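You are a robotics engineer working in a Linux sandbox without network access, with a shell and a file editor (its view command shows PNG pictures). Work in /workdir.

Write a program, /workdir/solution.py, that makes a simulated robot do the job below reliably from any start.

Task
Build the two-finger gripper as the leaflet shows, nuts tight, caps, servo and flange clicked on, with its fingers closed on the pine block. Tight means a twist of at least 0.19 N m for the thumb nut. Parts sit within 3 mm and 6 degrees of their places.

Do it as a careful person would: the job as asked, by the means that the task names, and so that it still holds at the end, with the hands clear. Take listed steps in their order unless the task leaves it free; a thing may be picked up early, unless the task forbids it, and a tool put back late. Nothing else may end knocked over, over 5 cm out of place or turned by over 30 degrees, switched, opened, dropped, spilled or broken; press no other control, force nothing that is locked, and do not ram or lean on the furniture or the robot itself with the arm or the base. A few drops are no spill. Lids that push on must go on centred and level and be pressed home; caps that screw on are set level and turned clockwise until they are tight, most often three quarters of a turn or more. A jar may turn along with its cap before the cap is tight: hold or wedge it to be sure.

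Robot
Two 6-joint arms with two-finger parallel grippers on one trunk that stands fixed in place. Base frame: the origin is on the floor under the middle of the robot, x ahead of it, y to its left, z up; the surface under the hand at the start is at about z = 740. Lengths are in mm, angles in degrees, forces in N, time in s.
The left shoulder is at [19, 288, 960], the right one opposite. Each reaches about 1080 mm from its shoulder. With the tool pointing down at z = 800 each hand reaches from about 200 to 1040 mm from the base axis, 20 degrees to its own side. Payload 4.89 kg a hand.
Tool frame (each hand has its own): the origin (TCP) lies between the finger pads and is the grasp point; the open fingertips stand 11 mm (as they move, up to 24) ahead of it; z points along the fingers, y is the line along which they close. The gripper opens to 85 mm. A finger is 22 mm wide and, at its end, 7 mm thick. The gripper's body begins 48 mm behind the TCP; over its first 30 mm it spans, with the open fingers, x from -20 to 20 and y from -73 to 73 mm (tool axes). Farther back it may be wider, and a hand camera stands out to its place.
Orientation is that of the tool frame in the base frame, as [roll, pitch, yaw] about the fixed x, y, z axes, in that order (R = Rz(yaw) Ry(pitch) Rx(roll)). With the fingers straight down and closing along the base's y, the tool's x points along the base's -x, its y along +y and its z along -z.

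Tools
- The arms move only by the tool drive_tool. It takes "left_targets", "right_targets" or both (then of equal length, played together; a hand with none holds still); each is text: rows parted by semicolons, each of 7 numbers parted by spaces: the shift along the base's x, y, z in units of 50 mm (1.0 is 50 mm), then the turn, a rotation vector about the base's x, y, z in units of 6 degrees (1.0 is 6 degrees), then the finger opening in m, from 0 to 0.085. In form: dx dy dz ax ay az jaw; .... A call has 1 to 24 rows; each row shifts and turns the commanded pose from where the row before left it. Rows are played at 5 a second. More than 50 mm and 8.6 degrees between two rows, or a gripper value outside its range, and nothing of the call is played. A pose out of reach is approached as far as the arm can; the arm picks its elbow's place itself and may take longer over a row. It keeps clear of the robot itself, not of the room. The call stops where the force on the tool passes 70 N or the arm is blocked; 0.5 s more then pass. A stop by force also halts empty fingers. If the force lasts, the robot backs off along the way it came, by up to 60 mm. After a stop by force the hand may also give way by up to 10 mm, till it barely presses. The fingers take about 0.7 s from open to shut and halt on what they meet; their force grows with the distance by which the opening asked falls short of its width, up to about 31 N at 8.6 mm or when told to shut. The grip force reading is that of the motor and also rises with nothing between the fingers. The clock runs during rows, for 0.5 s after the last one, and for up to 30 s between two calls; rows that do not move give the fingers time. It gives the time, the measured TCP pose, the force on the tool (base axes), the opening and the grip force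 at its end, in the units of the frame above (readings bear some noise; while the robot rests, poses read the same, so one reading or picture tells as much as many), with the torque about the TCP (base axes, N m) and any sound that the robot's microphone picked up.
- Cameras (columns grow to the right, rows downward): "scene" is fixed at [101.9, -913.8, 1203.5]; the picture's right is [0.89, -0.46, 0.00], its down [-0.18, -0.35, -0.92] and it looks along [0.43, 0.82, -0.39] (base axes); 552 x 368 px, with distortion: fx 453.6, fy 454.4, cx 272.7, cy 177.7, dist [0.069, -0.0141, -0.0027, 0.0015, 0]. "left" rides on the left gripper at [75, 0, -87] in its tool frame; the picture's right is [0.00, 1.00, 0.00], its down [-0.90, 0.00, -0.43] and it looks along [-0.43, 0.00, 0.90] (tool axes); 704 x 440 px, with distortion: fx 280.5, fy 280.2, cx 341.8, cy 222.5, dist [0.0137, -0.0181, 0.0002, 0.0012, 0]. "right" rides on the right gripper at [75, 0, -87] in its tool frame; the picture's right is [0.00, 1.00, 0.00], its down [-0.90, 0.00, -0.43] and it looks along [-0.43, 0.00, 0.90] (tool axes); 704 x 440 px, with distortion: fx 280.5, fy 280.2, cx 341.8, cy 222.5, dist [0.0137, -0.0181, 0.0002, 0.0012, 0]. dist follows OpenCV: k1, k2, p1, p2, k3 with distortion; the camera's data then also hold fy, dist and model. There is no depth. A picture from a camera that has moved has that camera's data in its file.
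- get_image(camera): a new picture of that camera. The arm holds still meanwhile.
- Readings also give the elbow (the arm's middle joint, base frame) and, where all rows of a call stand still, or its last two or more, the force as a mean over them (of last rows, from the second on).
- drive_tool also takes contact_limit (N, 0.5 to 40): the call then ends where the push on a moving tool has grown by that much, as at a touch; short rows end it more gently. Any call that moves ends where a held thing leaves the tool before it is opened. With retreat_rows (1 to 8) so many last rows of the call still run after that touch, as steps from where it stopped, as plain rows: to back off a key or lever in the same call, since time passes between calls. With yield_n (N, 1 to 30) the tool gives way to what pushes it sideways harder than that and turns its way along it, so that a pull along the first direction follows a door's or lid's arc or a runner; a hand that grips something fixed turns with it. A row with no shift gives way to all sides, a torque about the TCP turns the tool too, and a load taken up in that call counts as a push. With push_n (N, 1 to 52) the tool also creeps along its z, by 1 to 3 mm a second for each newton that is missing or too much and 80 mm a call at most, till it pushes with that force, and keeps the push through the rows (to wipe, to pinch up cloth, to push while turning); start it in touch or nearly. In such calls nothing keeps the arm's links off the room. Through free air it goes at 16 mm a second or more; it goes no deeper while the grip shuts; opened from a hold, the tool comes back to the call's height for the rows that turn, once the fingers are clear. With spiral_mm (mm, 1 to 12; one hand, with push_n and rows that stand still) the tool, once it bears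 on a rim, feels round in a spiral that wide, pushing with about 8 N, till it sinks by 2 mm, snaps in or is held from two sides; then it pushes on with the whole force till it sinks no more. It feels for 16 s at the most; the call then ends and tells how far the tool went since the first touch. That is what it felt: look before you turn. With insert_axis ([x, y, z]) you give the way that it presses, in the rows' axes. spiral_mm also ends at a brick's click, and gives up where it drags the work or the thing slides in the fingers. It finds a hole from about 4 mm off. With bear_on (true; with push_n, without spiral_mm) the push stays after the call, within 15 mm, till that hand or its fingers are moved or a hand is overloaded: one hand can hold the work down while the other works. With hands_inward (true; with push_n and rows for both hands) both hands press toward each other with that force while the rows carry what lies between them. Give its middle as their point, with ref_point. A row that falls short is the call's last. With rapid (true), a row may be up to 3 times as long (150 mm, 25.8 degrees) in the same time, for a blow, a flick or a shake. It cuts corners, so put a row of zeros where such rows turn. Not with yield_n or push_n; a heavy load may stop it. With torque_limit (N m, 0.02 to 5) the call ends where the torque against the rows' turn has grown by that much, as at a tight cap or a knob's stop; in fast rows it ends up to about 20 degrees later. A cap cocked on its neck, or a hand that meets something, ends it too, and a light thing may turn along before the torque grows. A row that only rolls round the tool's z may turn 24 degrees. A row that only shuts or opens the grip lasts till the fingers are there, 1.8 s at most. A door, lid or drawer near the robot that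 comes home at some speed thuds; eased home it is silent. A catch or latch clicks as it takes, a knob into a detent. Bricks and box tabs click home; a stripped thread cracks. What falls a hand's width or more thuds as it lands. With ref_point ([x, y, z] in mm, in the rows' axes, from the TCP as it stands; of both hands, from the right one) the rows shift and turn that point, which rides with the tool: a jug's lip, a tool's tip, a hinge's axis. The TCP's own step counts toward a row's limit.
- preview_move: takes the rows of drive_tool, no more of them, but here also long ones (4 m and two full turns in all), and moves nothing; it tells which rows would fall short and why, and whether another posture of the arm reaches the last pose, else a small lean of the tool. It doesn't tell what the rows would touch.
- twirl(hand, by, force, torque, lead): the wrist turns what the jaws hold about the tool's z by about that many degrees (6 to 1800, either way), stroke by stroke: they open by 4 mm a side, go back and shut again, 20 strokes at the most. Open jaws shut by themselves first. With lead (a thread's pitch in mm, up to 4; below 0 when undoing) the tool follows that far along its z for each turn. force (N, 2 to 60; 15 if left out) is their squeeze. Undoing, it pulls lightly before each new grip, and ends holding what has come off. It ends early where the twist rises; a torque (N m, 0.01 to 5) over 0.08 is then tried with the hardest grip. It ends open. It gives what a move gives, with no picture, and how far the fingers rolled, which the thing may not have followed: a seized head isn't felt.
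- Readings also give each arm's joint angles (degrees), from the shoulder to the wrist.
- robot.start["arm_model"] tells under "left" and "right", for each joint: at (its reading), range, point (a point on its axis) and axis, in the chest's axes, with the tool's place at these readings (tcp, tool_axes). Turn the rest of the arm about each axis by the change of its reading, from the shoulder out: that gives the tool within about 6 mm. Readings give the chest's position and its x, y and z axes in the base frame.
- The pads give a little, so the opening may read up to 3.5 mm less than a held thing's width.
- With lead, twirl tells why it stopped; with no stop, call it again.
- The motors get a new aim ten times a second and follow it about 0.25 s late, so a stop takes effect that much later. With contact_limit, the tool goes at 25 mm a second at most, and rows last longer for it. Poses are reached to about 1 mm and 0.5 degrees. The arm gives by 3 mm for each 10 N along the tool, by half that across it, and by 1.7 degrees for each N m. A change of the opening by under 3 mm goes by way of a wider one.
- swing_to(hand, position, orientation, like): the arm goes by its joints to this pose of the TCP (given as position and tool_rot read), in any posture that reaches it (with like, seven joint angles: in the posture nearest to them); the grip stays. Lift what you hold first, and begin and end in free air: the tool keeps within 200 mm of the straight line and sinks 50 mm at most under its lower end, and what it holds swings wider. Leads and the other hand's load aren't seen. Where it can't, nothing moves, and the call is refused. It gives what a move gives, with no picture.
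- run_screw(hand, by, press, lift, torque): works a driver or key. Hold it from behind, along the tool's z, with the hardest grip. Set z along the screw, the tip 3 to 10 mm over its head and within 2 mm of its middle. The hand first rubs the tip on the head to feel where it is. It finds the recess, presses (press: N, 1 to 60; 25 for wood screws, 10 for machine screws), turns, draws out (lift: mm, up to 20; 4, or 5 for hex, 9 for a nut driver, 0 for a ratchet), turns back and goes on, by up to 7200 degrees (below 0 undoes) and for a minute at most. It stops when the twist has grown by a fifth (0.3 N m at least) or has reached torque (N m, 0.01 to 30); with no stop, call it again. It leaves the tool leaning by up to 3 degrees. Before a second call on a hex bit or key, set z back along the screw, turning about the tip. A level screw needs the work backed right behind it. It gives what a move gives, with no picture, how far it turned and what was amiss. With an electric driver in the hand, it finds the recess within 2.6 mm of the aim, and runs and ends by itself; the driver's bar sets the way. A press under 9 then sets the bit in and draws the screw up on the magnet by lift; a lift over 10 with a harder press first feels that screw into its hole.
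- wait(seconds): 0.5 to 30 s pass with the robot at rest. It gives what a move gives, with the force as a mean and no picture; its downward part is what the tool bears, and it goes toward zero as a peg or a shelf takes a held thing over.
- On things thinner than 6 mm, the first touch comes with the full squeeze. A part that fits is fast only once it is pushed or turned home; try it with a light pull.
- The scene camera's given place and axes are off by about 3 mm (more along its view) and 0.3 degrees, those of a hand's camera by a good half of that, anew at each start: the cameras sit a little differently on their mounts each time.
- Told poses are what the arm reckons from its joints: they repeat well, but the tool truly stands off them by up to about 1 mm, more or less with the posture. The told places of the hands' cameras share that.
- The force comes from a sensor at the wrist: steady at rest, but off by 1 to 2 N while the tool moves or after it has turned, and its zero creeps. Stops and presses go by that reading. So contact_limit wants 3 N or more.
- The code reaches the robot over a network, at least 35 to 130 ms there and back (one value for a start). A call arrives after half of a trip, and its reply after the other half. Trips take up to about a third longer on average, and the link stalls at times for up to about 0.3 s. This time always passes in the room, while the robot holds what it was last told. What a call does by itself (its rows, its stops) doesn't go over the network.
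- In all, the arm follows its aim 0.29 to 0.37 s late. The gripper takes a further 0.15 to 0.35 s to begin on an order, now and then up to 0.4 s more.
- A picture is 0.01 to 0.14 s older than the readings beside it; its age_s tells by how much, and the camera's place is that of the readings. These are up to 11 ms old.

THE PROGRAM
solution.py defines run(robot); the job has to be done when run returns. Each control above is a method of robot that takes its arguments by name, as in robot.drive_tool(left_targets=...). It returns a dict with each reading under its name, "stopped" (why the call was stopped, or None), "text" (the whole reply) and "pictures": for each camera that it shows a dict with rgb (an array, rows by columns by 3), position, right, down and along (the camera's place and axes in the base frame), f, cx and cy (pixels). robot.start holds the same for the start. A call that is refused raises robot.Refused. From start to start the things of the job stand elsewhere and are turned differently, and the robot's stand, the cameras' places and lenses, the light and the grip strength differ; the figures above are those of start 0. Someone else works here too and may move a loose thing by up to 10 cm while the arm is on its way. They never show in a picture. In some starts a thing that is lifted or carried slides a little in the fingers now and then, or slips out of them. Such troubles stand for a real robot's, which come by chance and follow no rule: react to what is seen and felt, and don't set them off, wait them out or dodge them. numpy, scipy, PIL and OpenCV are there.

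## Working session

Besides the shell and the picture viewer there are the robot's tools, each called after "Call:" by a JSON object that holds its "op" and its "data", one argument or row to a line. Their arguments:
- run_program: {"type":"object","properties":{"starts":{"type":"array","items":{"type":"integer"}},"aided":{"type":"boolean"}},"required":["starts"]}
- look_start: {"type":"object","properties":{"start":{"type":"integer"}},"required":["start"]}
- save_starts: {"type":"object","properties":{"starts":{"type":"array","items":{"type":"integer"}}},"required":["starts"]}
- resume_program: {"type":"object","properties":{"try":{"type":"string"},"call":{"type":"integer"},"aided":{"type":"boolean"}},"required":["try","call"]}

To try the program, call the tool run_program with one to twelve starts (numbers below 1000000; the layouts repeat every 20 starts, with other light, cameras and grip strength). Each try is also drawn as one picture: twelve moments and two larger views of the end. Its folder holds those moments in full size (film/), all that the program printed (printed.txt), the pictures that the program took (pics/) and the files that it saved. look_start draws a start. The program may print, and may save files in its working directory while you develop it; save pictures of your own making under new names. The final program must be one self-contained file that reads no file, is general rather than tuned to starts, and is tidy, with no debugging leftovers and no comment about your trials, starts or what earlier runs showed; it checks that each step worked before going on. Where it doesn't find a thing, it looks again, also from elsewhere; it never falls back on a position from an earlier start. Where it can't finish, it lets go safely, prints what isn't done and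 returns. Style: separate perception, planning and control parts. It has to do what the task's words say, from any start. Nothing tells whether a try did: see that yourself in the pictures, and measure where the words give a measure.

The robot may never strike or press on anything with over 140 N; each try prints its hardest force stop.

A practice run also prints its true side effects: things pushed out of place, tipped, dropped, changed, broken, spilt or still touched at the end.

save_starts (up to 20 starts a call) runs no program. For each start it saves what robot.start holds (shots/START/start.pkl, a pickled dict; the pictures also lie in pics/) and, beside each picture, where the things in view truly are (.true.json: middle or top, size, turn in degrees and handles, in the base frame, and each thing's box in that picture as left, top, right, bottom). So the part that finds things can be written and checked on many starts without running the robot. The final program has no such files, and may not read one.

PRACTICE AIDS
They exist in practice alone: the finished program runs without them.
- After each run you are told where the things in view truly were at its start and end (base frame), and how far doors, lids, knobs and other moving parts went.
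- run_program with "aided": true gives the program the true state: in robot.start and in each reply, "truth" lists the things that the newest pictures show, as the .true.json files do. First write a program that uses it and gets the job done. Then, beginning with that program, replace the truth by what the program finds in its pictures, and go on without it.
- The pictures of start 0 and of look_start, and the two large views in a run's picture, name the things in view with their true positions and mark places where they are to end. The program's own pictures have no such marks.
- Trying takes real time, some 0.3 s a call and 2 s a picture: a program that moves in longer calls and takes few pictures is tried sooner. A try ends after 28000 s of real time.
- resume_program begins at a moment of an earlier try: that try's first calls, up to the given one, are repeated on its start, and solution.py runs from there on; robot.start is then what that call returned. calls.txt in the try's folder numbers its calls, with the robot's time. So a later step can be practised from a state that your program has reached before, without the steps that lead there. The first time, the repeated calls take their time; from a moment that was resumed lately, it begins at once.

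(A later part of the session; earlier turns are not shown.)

```bash
cd /workdir && ls && wc -l src/* && cat src/f_lost.py
```

```text
dev.py
devlib.py
ed.py
exp1.py
exp2.py
exp3.py
fitdev.py
make.py
mot.txt
pics
runs
shapes_dev.py
shots
solution.py
src
start0
t1.py
t10.py
t11.py
t12.py
t13.py
t14.py
t15.py
t16.py
t17.py
t18.py
t19.py
t2.py
t20.py
t21.py
t22.py
t23.py
t24.py
t25.py
t26.py
t27.py
t28.py
t29.py
t3.py
t4.py
t5.py
t6.py
t7.py
t8.py
t9.py
tiles.py
tmp
tr.sh
    15 src/a_head.py
   254 src/b_geom.py
   183 src/c_kit.py
   204 src/d_view.py
   276 src/e_find.py
    75 src/f_close.py
   188 src/f_lost.py
   124 src/g_plan.py
   160 src/g_ways.py
   203 src/g_xgrasp.py
   225 src/h_arm.py
   138 src/i_work.py
   142 src/j_handle.py
   267 src/k_build.py
   111 src/z_dev.py
  2565 total
# ======================================================================================
# Perception: a part that has fallen and may lie any way, on the table or on other things
# ======================================================================================

class Sketch:
    """A few of a model's edge samples, the sharp ones rather than the flat, and points of its body."""

    def __init__(self, model, random, count=170):
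        sharp = np.clip(1.5 * np.linalg.norm(model.n1 - model.n2, axis=1), 0.25, 1)
        sharp[(model.n1 == model.n2).all(1)] = 1
        chance = np.cumsum(sharp * model.as_outline)
        index = np.searchsorted(chance, (np.arange(count) + random.random(count)) * chance[-1] / count)
        self.points, self.tangents, self.n1, self.n2 = (np.float32(rows[index]) for rows in (
            model.points, model.tangents, model.n1, model.n2))
        self.as_outline = np.float32(1 / sharp[index])
        self.as_crease = np.float32(self.as_outline * model.as_crease[index] / model.as_outline[index])
        cloud = random.uniform(model.low, model.high, (3000, 3))
        self.body = np.float32(cloud[model.holds(cloud)][:32])
        self.levers = np.sqrt(self.body.var(0).sum() - self.body.var(0))


class Traces:
    """What a picture shows that the known things don't explain: a model's paints, and edges."""

    def __init__(self, view, table, things, model):
        self.view = view
        labels = np.float32(np.where(table, 0, MIRROR))
        for k, (other, T) in enumerate(things):
            stencil = other.draw(np.zeros(labels.shape, np.uint8), lambda points, T=T: view.project(carry(T, points)))
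            labels[stencil > 0] = 16.0 * k + stencil[stencil > 0]
        plain = cv2.morphologyEx(labels, cv2.MORPH_GRADIENT, np.ones((4, 4))) == 0
        colours = np.dstack(log_colours(cv2.GaussianBlur(view.rgb.astype(np.float32), (0, 0), 0.8))) * (1, 1, 0.3)
        for label in np.unique(labels):
            colours[labels == label] -= np.median(colours[labels == label], 0)
        strange = ramp(np.linalg.norm(colours, axis=2), 0.08, 0.25) * np.where(plain & (labels % 16 != MIRROR), 1, 0.2)
        paint = np.max([view.paints[paint] for paint in model.paints], 0) * (0.4 + 0.6 * strange) - 0.5
        gx, gy = (cv2.Sobel(view.tones, cv2.CV_32F, *order, scale=1 / 8) for order in ((1, 0), (0, 1)))
        energy = (gx * gx + gy * gy).sum(2)
        ridge = (energy / (cv2.dilate(energy, np.ones((3, 3))) + 1e-6)) ** 2 * np.where(plain, 1, 0.3) / (energy + 0.12)
        layers = [paint, ridge * (gy * gy - gx * gx).sum(2), -2 * ridge * (gx * gy).sum(2)]
        self.layers = self.sharp = np.float32(np.dstack(layers) * view.free[..., None])

    def blur(self, width):
        """Spreads the traces over about that many pixels, each edge keeping its height."""
        self.layers = cv2.GaussianBlur(self.sharp, (0, 0), width) * np.float32((1, 1.5 * width, 1.5 * width))

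    def _at(self, q):
        uv = np.float32(self.view.pixels(q))
        return cv2.remap(self.layers, uv[..., 0], uv[..., 1], cv2.INTER_LINEAR)

    def paint_at(self, points):
        return self._at(carry(inverse(self.view.place), points))[..., 0]

    def score(self, sketch, poses, with_edges):
        """How well the traces go with the sketched model at each of many poses."""
        T = np.float32(inverse(self.view.place) @ poses)
        turn, shift = T[:, :3, :3].transpose(0, 2, 1), T[:, None, :3, 3]
        score = self._at(sketch.body @ turn + shift)[..., 0].mean(1)
        if with_edges:
            eye = -(shift @ T[:, :3, :3])[:, 0]
            a, b = (eye @ normal.T > (normal * sketch.points).sum(1) for normal in (sketch.n1, sketch.n2))
            weight = np.where(a != b, sketch.as_outline, sketch.as_crease * a)
            q, t = sketch.points @ turn + shift, sketch.tangents @ turn
            dx, dy = (t[..., k] - q[..., k] / np.maximum(q[..., 2], 1) * t[..., 2] for k in (0, 1))
            length, found = np.hypot(dx, dy) + 1e-3, self._at(q)
            met = ((dx * dx - dy * dy) * found[..., 1] + 2 * dx * dy * found[..., 2]) / length
            score += (weight * met).sum(1) / ((weight * length).sum(1) + 1e-3)
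        return score


class Hunt:
    """Searches a patch of the scene for a part in any pose: many poses are tried, the best bettered."""

    RADIUS, CELL, HALF = 150.0, 2.0, 130
    FAIR, SURE = 0.42, 0.6

    def __init__(self, scene, views, kind, site):
        self.level, self.views, self.kind, self.site = scene.level, views, kind, np.array(site[:2], float)
        self.leaflet, self.random = scene.leaflet, np.random.default_rng(0)
        self.beside = scene.standing_near(site, self.RADIUS + kind.model.radius + 60)
        self.sketch = Sketch(kind.model, self.random)
        self.traces = [Traces(view, scene.table_in(view), self.beside, kind.model) for view in views]
        self.heights = np.zeros((2 * self.HALF, 2 * self.HALF), np.uint8)
        for model, T in self.beside:
            for solid in model.solids if model is not LEAFLET else ():
                rings = [carry(T, solid.at_height(ring, solid.z1)) for ring in (solid.outline, *solid.holes)]
                layer = np.zeros_like(self.heights)
                for k, ring in enumerate(rings):
                    fill(layer, self._cells(ring), 0 if k else max(0.0, ring[:, 2].max() - self.level))
                self.heights = np.maximum(self.heights, layer)

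    def _cells(self, points):
        return (points[..., :2] - self.site) / self.CELL + self.HALF

    def _resting_turns(self, count=2000):
        """Turns in which the part might have come to rest: upright, on a face of its hull, or leaning."""
        faces = ConvexHull(self.kind.model.corners - self.sketch.body.mean(0)).equations
        rays = self.random.normal(size=(count, 3))
        down = faces[(rays @ faces[:, :3].T / -faces[:, 3]).argmax(1), :3]
        down[:count // 3] = -UP
        down += self.random.normal(0, 0.2, down.shape) * (self.random.random((count, 1)) < 0.4)
        return Rotation.from_euler("zy", np.column_stack([-np.arctan2(down[:, 1], down[:, 0]),
                                                          np.arctan2(np.hypot(down[:, 0], down[:, 1]), -down[:, 2])]))

    def _ground(self, points):
        """The height of what stands under each point."""
        at = np.clip(np.round(self._cells(points)).astype(int), 0, 2 * self.HALF - 1)
        return self.level + self.heights[at[..., 1], at[..., 0]]

    def _places(self, count):
        """Places of the patch, the thicker the more of the part's paint the pictures show over them."""
        xy = self.site + self.random.uniform(-self.RADIUS, self.RADIUS, (400, 500, 2))
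        points = np.dstack([xy, self._ground(xy) + self.random.uniform(2, self.kind.model.high[2], xy.shape[:2])])
        chance = np.exp(6 * np.mean([traces.paint_at(points) for traces in self.traces], 0, float)).ravel()
        return self.random.choice(xy.reshape(-1, 2), count, p=chance / chance.sum())

    def _scattered(self, resting, places):
        """These turns at any yaw, each over one of the places and set down on what stands there."""
        count = len(resting)
        turns = Rotation.from_euler("z", self.random.uniform(0, 2 * math.pi, (count, 1))) * resting
        poses = np.tile(np.eye(4), (count, 1, 1))
        poses[:, :3, :3] = turns.as_matrix()
        poses[:, :2, 3] = places - turns.apply(self.random.choice(self.sketch.body, count))[:, :2]
        feet = self.sketch.points[::6] @ poses[:, :3, :3].transpose(0, 2, 1) + poses[:, None, :3, 3]
        poses[:, 2, 3] = (self._ground(feet) - feet[..., 2]).max(1)
        return poses

    def _shaken(self, poses, size, copies):
        """Copies of each pose, all but the first shifted and turned a little."""
        shape, middle = (len(poses), copies, 6), self.kind.model.middle
        change = self.random.normal(0, size, shape) * (self.random.random(shape) < 0.5)
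        change[:, 0] = 0
        turns = Rotation.from_rotvec(0.7 * change[..., 3:].reshape(-1, 3) / self.sketch.levers)
        nudges = np.tile(np.eye(4), (len(turns), 1, 1))
        nudges[:, :3, :3] = turns.as_matrix()
        nudges[:, :3, 3] = change[..., :3].reshape(-1, 3) + middle - turns.apply(middle)
        return poses.repeat(copies, 0) @ nudges

    def _blur(self, width):
        for traces in self.traces:
            traces.blur(width)

    def _scores(self, poses, with_edges=True):
        scores = [np.mean([traces.score(self.sketch, batch, with_edges) for traces in self.traces], 0)
                  - (self._unlikeliness(batch) if with_edges else 0)
                  for batch in np.array_split(poses, 1 + len(poses) // 500)]
        return np.concatenate(scores)

    def _unlikeliness(self, poses):
        """A cost for poses that sink into the table, hang in the air or stand inside the leaflet."""
        feet = self.sketch.points[::2] @ poses[:, :3, :3].transpose(0, 2, 1) + poses[:, None, :3, 3]
        sunk = self.level - feet[..., 2].min(1)
        afloat = (feet[..., 2] - self._ground(feet)).min(1)
        inside = LEAFLET.holds(carry(inverse(self.leaflet), feet.mean(1)))
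        return 0.05 * (sunk - 1.5).clip(0) + 0.01 * (afloat - 8).clip(0) + 0.5 * inside

    def _best_apart(self, poses, scores, count, cell):
        """The best poses, of which no two are nearly alike."""
        poses = poses[np.argsort(-scores)]
        marks = [poses[:, :3] @ np.append(self.kind.model.middle, 1), 12 * poses[:, :3, 2]]
        if self.kind.period == 360:
            marks.append(12 * poses[:, :3, 0])
        first = np.unique(np.round(np.hstack(marks) / cell), axis=0, return_index=True)[1]
        return poses[np.sort(first)[:count]]

    def _candidates(self):
        self._blur(3)
        resting = Rotation.concatenate([self._resting_turns() for _ in range(5)])
        batches = (self._scattered(resting, places) for places in np.split(self._places(50 * len(resting)), 50))
        poses = np.vstack([batch[np.argsort(-self._scores(batch, False))[:600]] for batch in batches])
        scores = self._scores(poses)
        for count, size in zip(np.geomspace(2000, 50, 26).astype(int), np.geomspace(4, 0.6, 26)):
            self._blur(1 + 0.6 * size)
            copies = 4 + 2500 // count
            poses = self._shaken(self._best_apart(poses, scores, count, 3), size, copies)
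            scores = self._scores(poses).reshape(-1, copies)
            poses, scores = poses[scores.argmax(1) + copies * np.arange(len(scores))], scores.max(1)
        return self._best_apart(poses, scores, 8, 6)

    def best(self):
        """A grade, and the part in its likeliest pose."""
        model = self.kind.model
        fits = [fit_pose(self.views, model, T, (2, 2, 2, 5, 5, 5), (3, 2, 1.5), self.beside, T @ twist(model.middle))
                for T in self._candidates()]
        poses, supports = (np.array(column) for column in zip(*fits))
        grades = np.sqrt(self._scores(poses).clip(0) * supports) - (0.5 - supports).clip(0)
        alike = [poses[grades.argmax()] @ twist(model.middle, turn) @ twist(-model.middle) for turn in self.kind.flips]
        return grades.max(), Thing(self.kind, min(alike, key=tilt_of))
```

```bash
cd /workdir && cat t22.py t23.py tr.sh make.py; ls runs 2>/dev/null | tail -15; ls -d */ | head -30
```

```text
# offline: redo the hunts of a run; prints old and new result
from dev import *
import re,itertools
run=sys.argv[1]; sel=[int(k) for k in sys.argv[2:]]
looks=[];H=[]
for l in open(f'runs/{run}/trace.txt'):
    m=re.match(r'\s*\d+ LOOK (\d+)',l)
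    if m: looks.append(int(m[1]))
    m=re.match(r'\s*hunt (.*) site \[(.*?)\] -> \[(.*?)\].*tilt (\d+) low (\S+) grade (\S+)',l)
    if m: H.append((m[1],np.array(m[2].split(),float),np.array(m[3].split(),float),int(m[4]),float(m[5]),float(m[6]),looks[-4:]))
seen=[]
for k,h in enumerate(H):
    if sel and k not in sel: continue
    if not sel and any(h[0]==o[0] and np.linalg.norm(h[2]-o[2])<8 and abs(h[5]-o[5])<.05 for o in seen): continue
    seen.append(h)
    c=itertools.count(); V=[v for v in runviews(run,lambda p:next(c) in h[6]) if v]; S=V[-1].scene
    if np.linalg.norm(h[1]-carry(S.bed,BED.middle)[:2])<BED.radius:
        for v in V:
            b,s=fit_bed(v,S)
            if s>.4: v.place=S.bed@inverse(b)@v.place
    S.recheck(V,h[1]); kind=KIND[h[0]]; t=time.time(); g,th=Hunt(S,V,kind,h[1]).best(); d=np.linalg.norm(th.middle-h[2])
    if d>2 or abs(g-h[5])>.06 or abs(tilt_of(th.pose)-h[3])>10 or sel: print(run[-1],k,h[0],f'old t{h[3]} l{h[4]} g{h[5]} | new d{d:.0f} t{tilt_of(th.pose):.0f} l{lowest_point(th.pose,kind)-S.level:.1f} g{g:.2f} {time.time()-t:.0f}s',flush=True)
print(run,len(seen),'done')
# helper: get the hunt case k of a run
from dev import *
import re,itertools
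def hunts(run):
    looks=[];H=[]
    for l in open(f'runs/{run}/trace.txt'):
        m=re.match(r'\s*\d+ LOOK (\d+)',l)
        if m: looks.append(int(m[1]))
        m=re.match(r'\s*hunt (.*) site \[(.*?)\] -> \[(.*?)\].*tilt (\d+) low (\S+) grade (\S+)',l)
        if m: H.append((m[1],np.array(m[2].split(),float),np.array(m[3].split(),float),int(m[4]),float(m[5]),float(m[6]),looks[-4:]))
    return H
def case(run,k):
    h=hunts(run)[k]
    c=itertools.count(); V=[v for v in runviews(run,lambda p:next(c) in h[6]) if v]; S=V[-1].scene
    if np.linalg.norm(h[1]-carry(S.bed,BED.middle)[:2])<BED.radius:
        for v in V:
            b,s=fit_bed(v,S)
            if s>.4: v.place=S.bed@inverse(b)@v.place
    S.recheck(V,h[1]); return S,V,KIND[h[0]],h[1]
if __name__=='__main__':
    rows=[]
    for a in sys.argv[1:]:
        run,k=a.split(':'); S,V,kind,site=case(run,int(k)); h=Hunt(S,V,kind,site); C=h._candidates(); model=kind.model
        fits=[fit_pose(V,model,T,(2,2,2,5,5,5),(3,2,1.5),h.beside,T@twist(model.middle)) for T in C]
        for T0,(T,s) in zip(C,fits): print(a,carry(T,model.middle).round(0),f't{tilt_of(T):.0f} l{lowest_point(T,kind)-S.level:.1f} sc0 {h._scores(T0[None])[0]:.2f} sc {h._scores(T[None])[0]:.2f} sup {s:.2f}')
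        T=min([f[0] for f in fits],key=lambda T:np.linalg.norm(carry(T,model.middle)[:2]-site)//40)
        rows.append(np.hstack([overlay(v,[(model,T,h.beside)],330) for v in V]))
    Image.fromarray(np.vstack(rows)).save('tmp/a.png')
#!/bin/bash
# tr.sh RUN [FROM [TO]] : compact trace
f=runs/$1/trace.txt
if [ -n "$3" ]; then sed -n "/STEP $2/,/STEP $3/p" $f; elif [ -n "$2" ]; then sed -n "/STEP $2/,\$p" $f; else cat $f; fi | sed -e 's/ w\[0\. 0\. 0\.\]//; s/stopped in row \([0-9]*\) ([a-z]* hand): the force on the tool changed by as much as was asked; */r\1 /; s/stops so far: [0-9]*, the hardest at [0-9]* N *|*//; s/ M \[[^]]*\]//; s/contact_limit/cl/; s/  */ /g' | cut -c1-${W:-200}
"""make.py [final] | [stop=NAME] [from=RUN:STEP] [exp=FILE]"""
import sys,glob,pickle,base64,zlib
A=dict(a.split('=',1) if '=' in a else (a,1) for a in sys.argv[1:])
parts=[open(f).read().strip('\n') for f in sorted(glob.glob('/workdir/src/[a-y]_*.py'))]
s=parts[0]+'\n\n\n'+'\n\n\n'.join(parts[1:])+'\n'
if 'final' not in A:
    state,call='',0
    if 'from' in A:
        run,step=A['from'].split(':'); f=open(f'/workdir/runs/{run}/states.pkl','rb')
        while True:
            n,call,d=pickle.load(f)
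            if n==step: break
        state=base64.b64encode(zlib.compress(pickle.dumps(d))).decode(); print('resume',run,'call',call)
    s+=f'\n\nSTATE={state!r}\nCALL0={call}\nSTOP_AT={A.get("stop")!r}\n'+open('/workdir/src/z_dev.py').read()
    if 'exp' in A: s+=open(A['exp']).read()
open('/workdir/solution.py','w').write(s); compile(s,'s','exec'); print(len(s.split('\n')),'lines')
021_start50
021_start54
022_start54
023_start43
023_start50
023_start51
023_start52
023_start53
023_start55
023_start56
023_start57
023_start58
023_start59
023_start60
023_start70
pics/
runs/
shots/
src/
start0/
tmp/
```

```bash
cd /workdir && export OMP_NUM_THREADS=1 && grep -n "hunt " runs/023_start50/trace.txt | cut -c1-170 | head -20; python t23.py 023_start50:0 023_start50:1 2>&1 | tail -20
```

```text
298: hunt thumb nut site [430.4  -17.86] -> [368.26 -14.05 744.03] bed [ 103.63 -127.04    5.22] tilt 3 low -4.1 grade 0.79
311: hunt thumb nut site [368.26 -14.05] -> [368.25 -12.65 746.16] bed [ 102.23 -127.06    7.35] tilt 14 low -3.2 grade 0.78
351: hunt thumb nut site [360.15 -29.88] -> [360.41 -30.49 743.65] bed [ 120.06 -134.91    4.84] tilt 4 low -4.7 grade 0.78
383: hunt thumb nut site [359.45 -29.86] -> [359.04 -30.36 743.47] bed [ 119.94 -136.28    4.66] tilt 1 low -4.5 grade 0.78
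413: hunt thumb nut site [359.61 -30.23] -> [360.57 -31.01 743.78] bed [ 120.59 -134.75    4.96] tilt 6 low -4.8 grade 0.78
446: hunt thumb nut site [359.17 -29.67] -> [360.79 -30.59 744.16] bed [ 120.17 -134.53    5.35] tilt 8 low -4.6 grade 0.78
477: hunt thumb nut site [360.25 -30.06] -> [360.38 -30.95 744.07] bed [ 120.52 -134.94    5.25] tilt 7 low -4.6 grade 0.79
508: hunt thumb nut site [360.19 -30.14] -> [360.96 -29.94 743.45] bed [ 119.51 -134.36    4.64] tilt 2 low -4.6 grade 0.78
538: hunt thumb nut site [360.35 -30.39] -> [362.36 -31.84 746.45] bed [ 121.42 -132.96    7.64] tilt 18 low -3.2 grade 0.77
569: hunt thumb nut site [360.49 -29.97] -> [358.07 -31.83 743.73] bed [ 121.41 -137.26    4.92] tilt 5 low -4.7 grade 0.79
600: hunt thumb nut site [360.52 -29.81] -> [362.28 -32.47 747.03] bed [ 122.04 -133.04    8.21] tilt 19 low -2.7 grade 0.78
631: hunt thumb nut site [359.78 -30.48] -> [356.55 -32.29 743.4 ] bed [ 121.86 -138.77    4.58] tilt 2 low -4.7 grade 0.78
662: hunt thumb nut site [360.1  -30.11] -> [361.81 -30.06 743.51] bed [ 119.63 -133.5     4.69] tilt 3 low -4.7 grade 0.77
693: hunt thumb nut site [359.46 -30.11] -> [359.6  -30.75 743.8 ] bed [ 120.33 -135.72    4.99] tilt 6 low -4.7 grade 0.78
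023_start50:0 [368. -14. 749.] t179 l0.5 sc0 1.09 sc 1.05 sup 0.59
023_start50:0 [370. -14. 747.] t13 l-2.7 sc0 1.05 sc 0.98 sup 0.63
023_start50:0 [368. -14. 744.] t2 l-4.5 sc0 1.03 sc 0.85 sup 0.72
023_start50:0 [369. -12. 747.] t16 l-2.3 sc0 1.02 sc 0.96 sup 0.59
023_start50:0 [369. -16. 747.] t15 l-2.7 sc0 1.02 sc 1.00 sup 0.59
023_start50:0 [370. -14. 748.] t17 l-2.0 sc0 1.00 sc 0.98 sup 0.64
023_start50:0 [370. -13. 747.] t17 l-2.3 sc0 1.00 sc 0.96 sup 0.64
023_start50:0 [367. -14. 744.] t5 l-4.8 sc0 0.99 sc 0.83 sup 0.72
023_start50:1 [368. -14. 749.] t177 l0.5 sc0 1.03 sc 0.98 sup 0.59
023_start50:1 [370. -15. 747.] t18 l-3.1 sc0 1.02 sc 0.98 sup 0.61
023_start50:1 [368. -15. 744.] t5 l-4.6 sc0 1.01 sc 0.86 sup 0.70
023_start50:1 [368. -13. 746.] t14 l-3.2 sc0 1.01 sc 0.97 sup 0.62
023_start50:1 [369. -16. 747.] t19 l-2.7 sc0 1.00 sc 0.99 sup 0.60
023_start50:1 [369. -13. 746.] t14 l-3.1 sc0 1.00 sc 0.95 sup 0.62
023_start50:1 [368. -14. 744.] t4 l-4.6 sc0 1.00 sc 0.85 sup 0.70
023_start50:1 [368. -15. 744.] t2 l-4.5 sc0 1.00 sc 0.85 sup 0.71
```

```bash
cd /workdir && cat src/a_head.py src/c_kit.py src/e_find.py
```

```text
"""Builds the two-finger gripper kit on its test bed and closes it on the pine block.

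The file has four parts: geometry (the kit's shapes), perception, planning and control.
Lengths are in mm, angles in degrees, forces in N. Poses are 4 x 4 matrices.
"""
import functools
import itertools
import math
import re

import cv2
import numpy as np
from scipy.spatial import ConvexHull
from scipy.spatial.transform import Rotation

# ======================================================================================
# The kit. The bed's frame lies on the table between the gear pins, with x toward the
# pocket and y toward the blue finger. A part's frame lies in its underside.
# ======================================================================================

PLATE, LINK_TOP, FINGER_TOP, SHOULDER, COVER_TOP, NEST_TOP = 16.3, 26.3, 36.3, 27.2, 35.2, 26.7
GEAR_PIN, LINK_PIN, PINION_PIN, FLANGE_PINS = (0.0, 24.0), (37.05, 12.0), (-37.1, 12.0), (-116.1, 12.0)
STUDS, POCKET = (-82.1, 58.05), 164.3
LINK_LENGTH, BLADE = 55.0, (98.6, 13.9)
OPEN_ANGLE, SHUT_ANGLE = 42.0, 30.0
BLUE_TOOTH, RED_TOOTH, GEAR_PITCH, PINION_PITCH = 60.0, 63.75, 22.5, 36.0


def pin(x, y, radius, z0, z1, paint=METAL, weight=0.6, bevel=1.0):
    return Solid(circle(x, y, radius, 20), z0, z1, paint, bevel=bevel, weight=weight, foot=0.3)


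def bed_model():
    half = np.vstack([arc(82, 46, 14, 0, 90, 4), [[-5, 58], [-125.8, 27], [-128.5, 24.5], [-130, 20]]])
    solids = [Solid(rectangle(-150, 230, -87.9, 87.9), 0, 10, WARM, foot=0, weight=0.7),
              Solid(np.vstack([half, mirrored(half)]), 10, PLATE, METAL, foot=0),
              Solid(rectangle(106.1, 222.2, -70, 70, 6), 10, NEST_TOP, METAL, foot=0, rims=0,
                    holes=[rectangle(116, 212.6, -29, 29)]),
              pin(*PINION_PIN, 4, PLATE, LINK_TOP, weight=1)]
    for side in (1, -1):
        for (x, y), top in ((GEAR_PIN, LINK_TOP), (LINK_PIN, LINK_TOP), (FLANGE_PINS, 30.6)):
            solids.append(pin(x, side * y, 4, PLATE, top, weight=1))
    for x in STUDS:
        solids += [pin(x, 0, 6, PLATE, SHOULDER, weight=1, bevel=0), pin(x, 0, 3.9, SHOULDER, 43.55, weight=1)]
    return Model(solids, 2.0)


def gear_model(first_tooth, paint):
    neck = math.degrees(math.asin(8 / 20.4))
    outline = np.vstack([arc(LINK_LENGTH, 0, 8, -90, 90, 11), arc(0, 0, 20.4, neck, first_tooth - 10, 5),
                         teeth(first_tooth, GEAR_PITCH, 12, [(20.3, 2.5), (23.5, 2.43), (26.5, 1.07)]),
                         arc(0, 0, 20.4, first_tooth + 11 * GEAR_PITCH + 10, 360 - neck, 4)])
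    return Model([Solid(outline, 0, 10, paint, holes=[circle(0, 0, 4.6)]), pin(LINK_LENGTH, 0, 4, 10, 28.5)])


def link_model():
    outline = round_hull([(0, 0, 8), (LINK_LENGTH, 0, 8)])
    return Model([Solid(outline, 0, 10, METAL, holes=[circle(0, 0, 4.6)]), pin(LINK_LENGTH, 0, 4, 10, 28.5)])


def pinion_model():
    outline = teeth(0, PINION_PITCH, 10, [(11.3, 2.08), (14.5, 2.39), (17.4, 1.05)])
    return Model([Solid(outline, 0, 10, WARM, sockets=[circle(0, 0, 4.6)]), pin(0, 0, 4.9, 10, 25.3, WARM)])


def finger_model(paint, flip):
    outline = flip(round_hull([(0, 0, 9.45), (111.5, 13.8, 5.95), (37, 12, 9.45)]))
    blade = flip(rectangle(BLADE[0] - 15.35, BLADE[0] + 15.35, BLADE[1] - 3.5, BLADE[1] + 3.5))
    return Model([Solid(outline, 0, 10, paint, holes=[flip(circle(0, 0, 4.6)), flip(circle(37, 12, 4.6))]),
                  Solid(blade, 10, 32, paint, foot=0.2)])


def cover_model():
    holes = [circle(-82.1, 0, 4.6), circle(58, 0, 4.8), circle(*PINION_PIN, 5.7)]
    return Model([Solid(rectangle(-94, 70, -27, 27, 12), 0, 8, DARK, holes=holes, rims=0.6),
                  pin(-15, 12, 3, 8, 14.8)], 1.6)


def nut_model():
    bore = [circle(0, 0, 4.4)]
    return Model([Solid(circle(0, 0, 7.5), 0, 5, WARM, sockets=bore),
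                  Solid(circle(0, 0, 12.85, 48), 5, 18, WARM, bore, foot=0.3, rims=0.7)])


def cap_model():
    return Model([Solid(circle(0, 0, 8, 40), 0, 15.5, WARM, sockets=[circle(0, 0, 4.2)], bevel=1.9, rims=0.6)])


def servo_model():
    outline = rectangle(-11.4, 30.4, -11.45, 11.45, 1.5, 3)
    return Model([Solid(outline, 0, 14, DARK, weight=0.7), Solid(outline, 14, 30, WARM, foot=0, weight=0.5),
                  Solid(outline, 30, 39.7, DARK, foot=0), pin(0, 0, 6.7, 39.7, 41.5, PALE, 1.5, 0)])


def flange_model():
    upright = twist((-10.2, 0, 26), (0, -90, 0))
    return Model([Solid(circle(0, 0, 12), 7.7, 11.4, MIRROR, frame=upright, weight=0.3),
                  Solid(circle(0, 0, 26, 48), 0, 7.7, MIRROR, frame=upright, foot=1),
                  Solid(rectangle(-10.2, 9.8, -22, 22), 0, 26, METAL, [circle(0, y, 4.3) for y in (12, -12)],
                        foot=0.2, rims=1),
                  Solid(rectangle(-17.4, -10.7, -11, 11), 48, 49.5, METAL, weight=0)])


THROUGH = "through"


class Kind:
    """A kind of part. period is the turn after which it looks the same, 0 if it is round.

    grasps, for mounting it, are (x, y, yaw, width, height of the fingertips, cost). pinches, for
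    shifting it or standing it up, are (x, y, z, yaw, width). A yaw of None stands for any, and
    THROUGH for jaws on its top and underside. flips are the tumbles that leave it the same.
    """

    def __init__(self, name, model, grasps, pinches, period=360.0, flips=()):
        self.name, self.model, self.grasps, self.pinches = name, model, grasps, pinches
        self.period, self.flips = period, [(0, 0, 0), *flips]


def along(xs, width, tips):
    return [(x, 0, 0, width, tips, abs(x - xs[0]) / 5) for x in xs]


def gear_kind(name, first_tooth, paint):
    return Kind(name, gear_model(first_tooth, paint), along((35, 39, 45), 16, 1.5),
                [(39, 0, 5, 0, 16), (50, 0, 5, 0, 16), (LINK_LENGTH, 0, 19, None, 8)]
                + [(x, y, 5, THROUGH, 10) for x, y in ((36, 0), (-14, 0), (0, 14), (0, -14))])


def finger_kind(name, paint, side):
    boss, blade = (37.47, side * 8.96), (BLADE[0], side * BLADE[1])
    return Kind(name, finger_model(paint, np.array if side > 0 else mirrored),
                [(*boss, side * 8.85, 25.2, 1.5, 0), (*blade, 0, 7, 13, 12)],
                [(*boss, 5, side * 8.85, 25.2), (*blade, 21, 0, 7), (*blade, 16, THROUGH, 32)]
                + [(x, side * y, 5, THROUGH, 10) for x, y in ((60, 11), (37, 9), (12, 3))])


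RED_GEAR, BLUE_GEAR = gear_kind("red gear link", RED_TOOTH, RED), gear_kind("blue gear link", BLUE_TOOTH, BLUE)
RED_FINGER, BLUE_FINGER = finger_kind("red finger", RED, 1), finger_kind("blue finger", BLUE, -1)
LINK = Kind("plain link", link_model(), along((52, 55, 40, 28, 15), 16, 1.5),
            [(x, 0, 5, 0, 16) for x in (28, 8, 48)]
            + [(LINK_LENGTH, 0, 19, None, 8), (27.5, 0, 5, 90, 71), (28, 0, 5, THROUGH, 10), (6, 0, 5, THROUGH, 10)])
PINION = Kind("drive pinion", pinion_model(), [(0, 0, None, 9.8, 12, 0)],
              [(0, 0, 18, None, 9.8), (0, 0, 5, None, 34.2)], PINION_PITCH)
COVER = Kind("gear cover", cover_model(), along((-12, -25, 1, -40, 16), 54, 1.5),
             [(x, 0, 4, 0, 54) for x in (-12, -40, 16, -68, 44)] + [(x, -15, 4, THROUGH, 8) for x in (-55, 20)])
NUT = Kind("thumb nut", nut_model(), [(0, 0, None, 25.7, 4, 0), (0, 0, None, 25.7, 11.5, 6)],
           [(0, 0, 11.5, None, 25.7), (0, 0, 9, THROUGH, 18)], 0)
FLANGE = Kind("flange", flange_model(), [(2.5, 0, 180, 44, tips, cost) for tips, cost in ((6, 0), (13, 2), (19, 6))],
              [(2.5, 0, 15, 0, 44), (-5.9, 0, 19, 90, 31.4), (-14, 0, 26, 0, 52), (2, 0, 13, THROUGH, 26)])
SERVO = Kind("servo", servo_model(), [(9.5, 0, 0, 22.9, 14, 0), (9.5, 0, 90, 41.8, 14, 3), (9.5, 0, 0, 22.9, 28, 5)],
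             [(9.5, 0, 21, 0, 22.9), (9.5, 0, 21, 90, 41.8), (19, 0, 19.85, THROUGH, 39.7)])
CAP = Kind("pivot cap", cap_model(), [(0, 0, None, 16, 3, 0)],
           [(0, 0, 7.5, None, 16), (0, 0, 7.75, THROUGH, 15.5)], 0)
PAD = Kind("finger pad", Model([Solid(rectangle(-21, 21, -9.9, 9.9, 3), 0, 24, DARK,
                                      [rectangle(-16.2, 16.2, -4.25, 4.25)], rims=0.5)]),
           [(0, 0, 0, 19.8, 6, 0), (0, 0, 0, 19.8, 13, 2), (0, 0, 90, 42, 6, 3), (0, 0, 90, 42, 13, 5)],
           [(0, 0, 12, 0, 19.8), (0, 0, 12, 90, 42), (0, 0, 12, THROUGH, 24)], 180.0, [(180, 0, 0)])
BLOCK = Kind("pine block", Model([Solid(rectangle(-46.5, 46.5, -27.5, 27.5), 0, 93, WARM)], 2.5),
             along((0, 18, -18), 55, 62), [(0, 0, 58, 0, 55), (0, 0, 76, 0, 55)], 180.0,
             [(0, turn, 0) for turn in (90, 180, 270)])
KINDS = (RED_GEAR, BLUE_GEAR, LINK, PINION, COVER, NUT, FLANGE, SERVO, RED_FINGER, BLUE_FINGER, CAP, PAD, BLOCK)

BED = bed_model()
LEAFLET = Model([Solid(np.array([[0, 0], [282, 0], [141, 276.0]]), -214, 214, METAL, foot=1,
                       frame=twist(turn=(90, 0, 0)))], 4.0)


# The hand's frame lies in the TCP with z up the fingers and the camera toward -x.
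TOOL_TO_HAND = np.diag([-1.0, 1.0, -1.0, 1.0])
WIDE_OPEN = 85.0
HAND_BODY = [(-20, 20, -36, 36, 48, 78), (-20, 20, -73, 73, 52, 92), (-45, 58, -45, 45, 78, 200),
             (-100, -30, -24, 24, 72, 120), (-65, 65, -65, 65, 170, 300)]
FINGER_SIZES = [(11, 0, 7.5, 0, 38), (8, 0, 14, 5, 38), (19.5, -1, 17, 38, 70), (14, 0, 32, 42, 70)]
FINGER_BACKS = [(9, 0, 18, 9, 42), (10, 0, 22.5, 18, 42), (11.5, 0, 27, 27, 42), (13, 0, 31, 35, 42)]


def tip_reach(opening):
    """How far the fingertips stand ahead of the TCP."""
    return math.sqrt(57.15 ** 2 - (opening / 2 - 5.5) ** 2) - 32.4


def pinch_point(opening):
    return pose(z=4 - tip_reach(opening))


def paired(narrow, wide, sizes):
    """Boxes on both fingers, from (half width, inner, outer, low, high) reckoned from a pad's tip."""
    tip, boxes = -tip_reach(narrow), []
    for half_x, inner, outer, low, high in sizes:
        y0, y1 = narrow / 2 + inner, wide / 2 + outer
        boxes += [(-half_x, half_x, y0, y1, tip + low, tip + high), (-half_x, half_x, -y1, -y0, tip + low, tip + high)]
    return boxes


def hand_boxes(narrow, wide):
    """Boxes (x0, x1, y0, y1, z0, z1) that hold the hand at all openings between the two."""
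    return np.array(HAND_BODY + paired(narrow, wide, FINGER_SIZES + FINGER_BACKS), float)
# ======================================================================================
# Perception: finding things on the table
# ======================================================================================

GONE_GRADE, FAIR_GRADE, SURE_GRADE = 0.38, 0.54, 0.7


def body_and_ring(stencil):
    """A stencil's painted pixels, and those round it and in its holes."""
    solid = (stencil > 0) & (stencil != HOLE)
    return solid & (stencil != MIRROR), (cv2.dilate(solid.astype(np.uint8), np.ones((7, 7), np.uint8)) > 0) & ~solid


class Chart:
    """The paints that one or more pictures agree on, laid out on a level plane."""

    def __init__(self, views, level, low, high, cell, paints, free=None):
        self.level, self.low, self.cell = level, np.array(low, float), cell
        x, y = np.meshgrid(np.arange(low[0], high[0], cell), np.arange(low[1], high[1], cell))
        self.points = np.stack([x, y, np.full_like(x, level)], -1)
        self.seen = np.zeros(x.shape, bool)
        self.shares = {paint: np.full(x.shape, float(paint != GREEN), np.float32) for paint in paints}
        for view in views:
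            uv = view.project(self.points)
            shown = view.shows(uv, 1, free)
            self.seen |= shown
            for paint, share in self.shares.items():
                merge = np.maximum if paint == GREEN else np.minimum
                share[shown] = merge(share, sample(view.paints[paint], uv))[shown]
        for share in self.shares.values():
            share[~self.seen] = 0

    def taken_by(self, things):
        """The cells under these (model, pose) pairs and next to them."""
        canvas = np.zeros(self.seen.shape, np.uint8)
        for model, T in things:
            model.draw(canvas, lambda points, T=T: (carry(T, points)[:, :2] - self.low) / self.cell, 1)
        return cv2.dilate(canvas, np.ones((7, 7))) > 0

    def flat(self, points, eye):
        """Where points fall on the plane as the eye sees them."""
        return eye[:2] + (points[..., :2] - eye[:2]) * (self.level - eye[2]) / (points[..., 2:] - eye[2])

    def match(self, model, near, eye, yaws, half):
        """For each yaw the best (score, pose) of a model that stands about at the point near."""
        paints = model.paints
        image = np.dstack([self.shares[paint] for paint in paints])
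        centred = pose(*-model.middle[:2])
        found = []
        for yaw in yaws:
            T = pose(*near, yaw) @ centred
            stencil = model.draw(np.zeros((2 * half + 1, 2 * half + 1), np.uint8),
                                 lambda points, T=T: (self.flat(carry(T, points), eye) - near[:2]) / self.cell + half)
            body, ring = body_and_ring(stencil)
            layers = np.dstack([(stencil == paint) / max(body.sum(), 1) for paint in paints])
            layers[..., 0] -= ring / max(ring.sum(), 1)
            _, score, _, at = cv2.minMaxLoc(cv2.matchTemplate(image, layers.astype(np.float32), cv2.TM_CCORR))
            found.append((score, pose(*(self.low + (np.array(at) + half) * self.cell), near[2], yaw) @ centred))
        return found


def likeness(view, model, T, free):
    """How well the paints in and round a model's place go with it, and how much of it shows."""
    uv = view.project(carry(T, model.corners))
    low, high = np.floor(uv.min(0)).astype(int) - 5, np.ceil(uv.max(0)).astype(int) + 6
    if (high < 0).any() or (low > (view.width, view.height)).any() or (high - low).max() > 1200:
        return 0.0, 0.0
    stencil = model.draw(np.zeros((high - low)[::-1], np.uint8), lambda points: view.project(carry(T, points)) - low)
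    body, ring = body_and_ring(stencil)
    grid = np.stack(np.meshgrid(np.arange(low[0], high[0]), np.arange(low[1], high[1])), -1)
    shown = view.shows(grid, 1, free)
    if (body & shown).sum() < 20:
        return 0.0, 0.0
    shares = [(paint, sample(view.paints[paint], grid)) for paint in model.paints]
    inside = sum(share[(stencil == paint) & shown].sum() for paint, share in shares) / (body & shown).sum()
    around = shares[0][1][ring & shown].sum() / max((ring & shown).sum(), 1)
    return float(inside - around), float((body & shown).sum() / body.sum())


class Thing:
    def __init__(self, kind, T):
        self.kind, self.pose = kind, T

    @property
    def middle(self):
        return carry(self.pose, self.kind.model.middle)


class Scene:
    """What is known of the table: the bed, the leaflet, the loose and the mounted parts, other things."""

    def __init__(self, views, level):
        self.level, self.loose, self.mounted = level, [], {}
        self.bed = self._find_bed(views)
        chart = self._whole_table(views, (GREEN,))
        self.leaflet = self._find_leaflet(views, chart)
        green = cv2.morphologyEx((chart.shares[GREEN] > 0.8).astype(np.uint8), cv2.MORPH_OPEN, np.ones((5, 5)))
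        self.table = cv2.convexHull(chart.points[green > 0][:, :2].astype(np.float32))
        self.others = np.zeros((0, 3))
        self.discover(views)
        self.note_others(views)
        self.loose = [thing for thing in self.loose if self._apart_from_others(thing)]

    def _whole_table(self, views, paints):
        return Chart(views, self.level + 5, (100, -950), (1250, 950), 4, paints)

    def _find_bed(self, views):
        chart = self._whole_table(views, BED.paints)
        near, above = np.array([600, 0, self.level]), np.array([600, 0, 1e6])
        found = chart.match(BED, near, above, range(0, 360, 4), int(BED.radius / chart.cell) + 5)
        return fit_pose(views, BED, max(found, key=lambda item: item[0])[1], (9, 9, 0, 0, 0, 3), (7, 5, 3, 2))[0]

    def _find_leaflet(self, views, chart):
        """Looks for its lower edge: table in front of it and at both ends, none behind it."""
        image = (2 * chart.shares[GREEN] - 1) * (chart.seen & ~chart.taken_by([(BED, self.bed)]))
        end, half, found = LEAFLET.high[1], 64, []
        strips = [(-16, -4, -end, end, 1), (4, 24, -end, end, -1), (4, 50, end + 5, end + 17, 0.4),
                  (4, 50, -end - 17, -end - 5, 0.4)]
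        for yaw in range(-45, 46, 2):
            kernel = np.zeros((2 * half + 1, 2 * half + 1), np.float32)
            for *box, weight in strips:
                strip = np.zeros(kernel.shape, np.uint8)
                fill(strip, rectangle(*box) @ pose(yaw=yaw)[:2, :2].T / chart.cell + half, 1)
                kernel += strip / strip.sum() * weight
            _, score, _, at = cv2.minMaxLoc(cv2.filter2D(image, -1, kernel, borderType=cv2.BORDER_CONSTANT))
            found.append((score, pose(*(chart.low + np.array(at) * chart.cell), self.level, yaw)))
        return fit_pose(views, LEAFLET, max(found, key=lambda item: item[0])[1], (6, 6, 0, 0, 0, 2), (5, 3, 2))[0]

    def fixtures(self):
        return [(BED, self.bed), (LEAFLET, self.leaflet)] + [(thing.kind.model, self.bed @ thing.pose)
                                                             for thing in self.mounted.values()]

    def standing(self, without=None):
        return self.fixtures() + [(thing.kind.model, thing.pose) for thing in self.loose if thing is not without]

    def standing_near(self, point, distance, without=None):
        return [(model, T) for model, T in self.standing(without)
                if np.linalg.norm(carry(T, model.middle)[:2] - point[:2]) < model.radius + distance]

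    def all_of(self, kind):
        return [thing for thing in self.loose if thing.kind is kind]

    def obstacles(self, without=None, loose=True):
        things = self.standing(without) if loose else self.fixtures()
        skins = [carry(T, model.skin if T[2, 2] > 0.99 else model.points) for model, T in things]
        return np.vstack([*skins, self.others])

    def stands_on_table(self, thing):
        return tilt_of(thing.pose) < 3 and abs(thing.pose[2, 3] - self.level) < 2.5

    def is_over_bed(self, thing):
        xy = carry(inverse(self.bed) @ thing.pose, thing.kind.model.corners)[:, :2]
        return bool(((xy > BED.low[:2]) & (xy < BED.high[:2])).all(1).any())

    def table_margin(self, xy):
        return cv2.pointPolygonTest(self.table, (float(xy[0]), float(xy[1])), True)

    def table_in(self, view):
        """The pixels that look at the table."""
        rim = np.insert(subdivided(self.table[:, 0], 20), 2, self.level, axis=1)
        rim = rim[carry(inverse(view.place), rim)[:, 2] > 20]
        table = np.zeros(view.free.shape, np.uint8)
        fill(table, cv2.convexHull(view.project(rim).astype(np.float32))[:, 0], 1)
        return table > 0

    def note_others(self, views):
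        """Keeps what stands on the table and is no part of the kit, as a tall obstacle."""
        chart = self._whole_table(views, (GREEN,))
        table = np.zeros(chart.seen.shape, np.uint8)
        fill(table, (self.table[:, 0] - chart.low) / chart.cell, 1)
        inside = (cv2.erode(table, np.ones((9, 9))) > 0) & ~chart.taken_by(self.standing())
        odd = (inside & chart.seen & (chart.shares[GREEN] < 0.4)).astype(np.uint8)
        self.others = chart.points[cv2.morphologyEx(odd, cv2.MORPH_OPEN, np.ones((9, 9))) > 0] + (0, 0, 80)

    def _apart_from_others(self, thing):
        return not len(self.others) or np.linalg.norm(self.others[:, :2] - thing.middle[:2], axis=1).min() > 8

    def judge(self, views, kind, T, known=None):
        """Fits a part to the picture that shows it best; gives its pose and a grade, None if hidden."""
        model, middle = kind.model, carry(T, kind.model.middle)
        beside = self.standing_near(middle, model.radius + 130, known)
        for view in sorted(views, key=lambda v: np.linalg.norm(v.place[:3, 3] - middle))[:4]:
            free = view.free & ~view.covered_by(beside)
            if likeness(view, model, T, free)[1] > (0.6 if len(views) == 1 else 0.85):
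                spread = (5, 5, 0, 0, 0, 8 if kind.period or tilt_of(T) > 20 else 0)
                T, support = fit_pose([view], model, T, spread, others=beside, about=pose(*middle))
                return T, (likeness(view, model, T, free)[0] + support) / 2
        return T, None

    def add(self, thing):
        """Takes up a part that was found lying any way; one that is nearly upright on the table is so."""
        middle = thing.kind.model.middle
        if tilt_of(thing.pose) < 7 and abs(thing.middle[2] - self.level - middle[2]) < 1.8:
            thing.pose = pose(*thing.middle[:2], self.level, yaw_of(thing.pose)) @ pose(*-middle[:2])
        self.loose.append(thing)

    def recheck(self, views, near=None):
        """Fits the known parts (near a point) to pictures, and drops those that are gone."""
        for thing in list(self.loose):
            if near is not None and np.linalg.norm(thing.middle[:2] - near[:2]) > 130:
                continue
            T, grade = self.judge(views, thing.kind, thing.pose, thing)
            if grade is not None and grade < GONE_GRADE:
                self.loose.remove(thing)
            elif grade is not None:
                thing.pose = T

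    def strange_spots(self, view, kind):
        """The places on the table where a picture shows this kind's paint and nothing is known to be."""
        return [view.on_level(pixels.mean(0), self.level + 10)[0]
                for _, _, paints, pixels in self._strange_patches([view]) if kind.model.paints[0] in paints]

    def discover(self, views):
        """Adds the upright parts that the pictures show and that weren't known."""
        doubtful = []
        for _, view, paints, pixels in sorted(self._strange_patches(views), key=lambda patch: patch[0]):
            if self._unexplained(view, pixels):
                grade, thing = self._identify(views, view, paints, pixels)
                if grade > SURE_GRADE:
                    self.loose.append(thing)
                elif grade > FAIR_GRADE:
                    doubtful.append((grade, thing, view, pixels))
        for _, thing, view, pixels in sorted(doubtful, key=lambda item: -item[0]):
            if self._unexplained(view, pixels):
                self.loose.append(thing)

    def _unexplained(self, view, pixels):
        return view.covered_by(self.standing())[pixels[:, 1], pixels[:, 0]].mean() < 0.4

    def _strange_patches(self, views):
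        for view in views:
            known = cv2.dilate(view.covered_by(self.standing()).astype(np.uint8), np.ones((5, 5)))
            free = view.free & self.table_in(view) & (known == 0)
            for paints in ((RED,), (BLUE,), (WARM,), (METAL, DARK)):
                mask = free & (np.max([view.paints[paint] for paint in paints], 0) > 0.5)
                count, labels = cv2.connectedComponents(
                    cv2.morphologyEx(mask.astype(np.uint8), cv2.MORPH_OPEN, np.ones((3, 3))))
                for label in np.flatnonzero(np.bincount(labels.ravel(), minlength=count)[1:] > 35) + 1:
                    pixels = np.argwhere(labels == label)[:, ::-1]
                    off = view.on_level(pixels.mean(0), self.level)[0] - view.place[:3, 3]
                    slant = np.linalg.norm(off[:2]) / -off[2]
                    cut = not view.shows(pixels + np.array([[[3, 3]], [[-3, -3]], [[3, -3]], [[-3, 3]]]), 1).all()
                    if slant < 1.1 and self._apart_from_others(Thing(CAP, pose(*(view.place[:3, 3] + off)))):
                        yield slant + cut, view, paints, pixels

    def _identify(self, views, view, paints, pixels):
        """The part that explains a patch of paint best, with its grade."""
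        eye = view.place[:3, 3]
        free = view.free & ~view.covered_by(self.standing())
        trials = []
        for kind in KINDS:
            model = kind.model
            if model.paints[0] not in paints:
                continue
            spread = view.on_level(pixels, self.level + model.middle[2])[:, :2]
            near = np.append(spread.mean(0), self.level)
            size = view.covered_by([(model, pose(*near) @ pose(*-model.middle[:2]))]).sum()
            if not 0.3 * size < len(pixels) < 3 * size:
                continue
            cell = max(0.7, model.radius / 26)
            half = int((model.radius + 0.7 * model.high[2]) / cell) + 5
            margin = half * cell + 8
            low, high = np.percentile(spread, (12, 88), axis=0)
            chart = Chart([view], self.level + model.middle[2], low - margin, high + margin, cell,
                          model.paints, free)
            found = chart.match(model, near, eye, np.arange(0, max(kind.period, 1), 7.5), half)
            score, best = max(found, key=lambda item: item[0])
            trials.append((score, kind, best))
            turned = [item for item in found if abs(wrap(yaw_of(item[1]) - yaw_of(best))) > 100]
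            if turned:
                score, T = max(turned, key=lambda item: item[0])
                trials.append((score, kind, T))
        top = max([score for score, _, _ in trials], default=0)
        judged = [(kind,) + self.judge(views, kind, T) for score, kind, T in trials if score > max(0.4, top - 0.2)]
        return max([(grade, Thing(kind, T)) for kind, T, grade in judged if grade is not None],
                   key=lambda item: item[0], default=(0, None))
```

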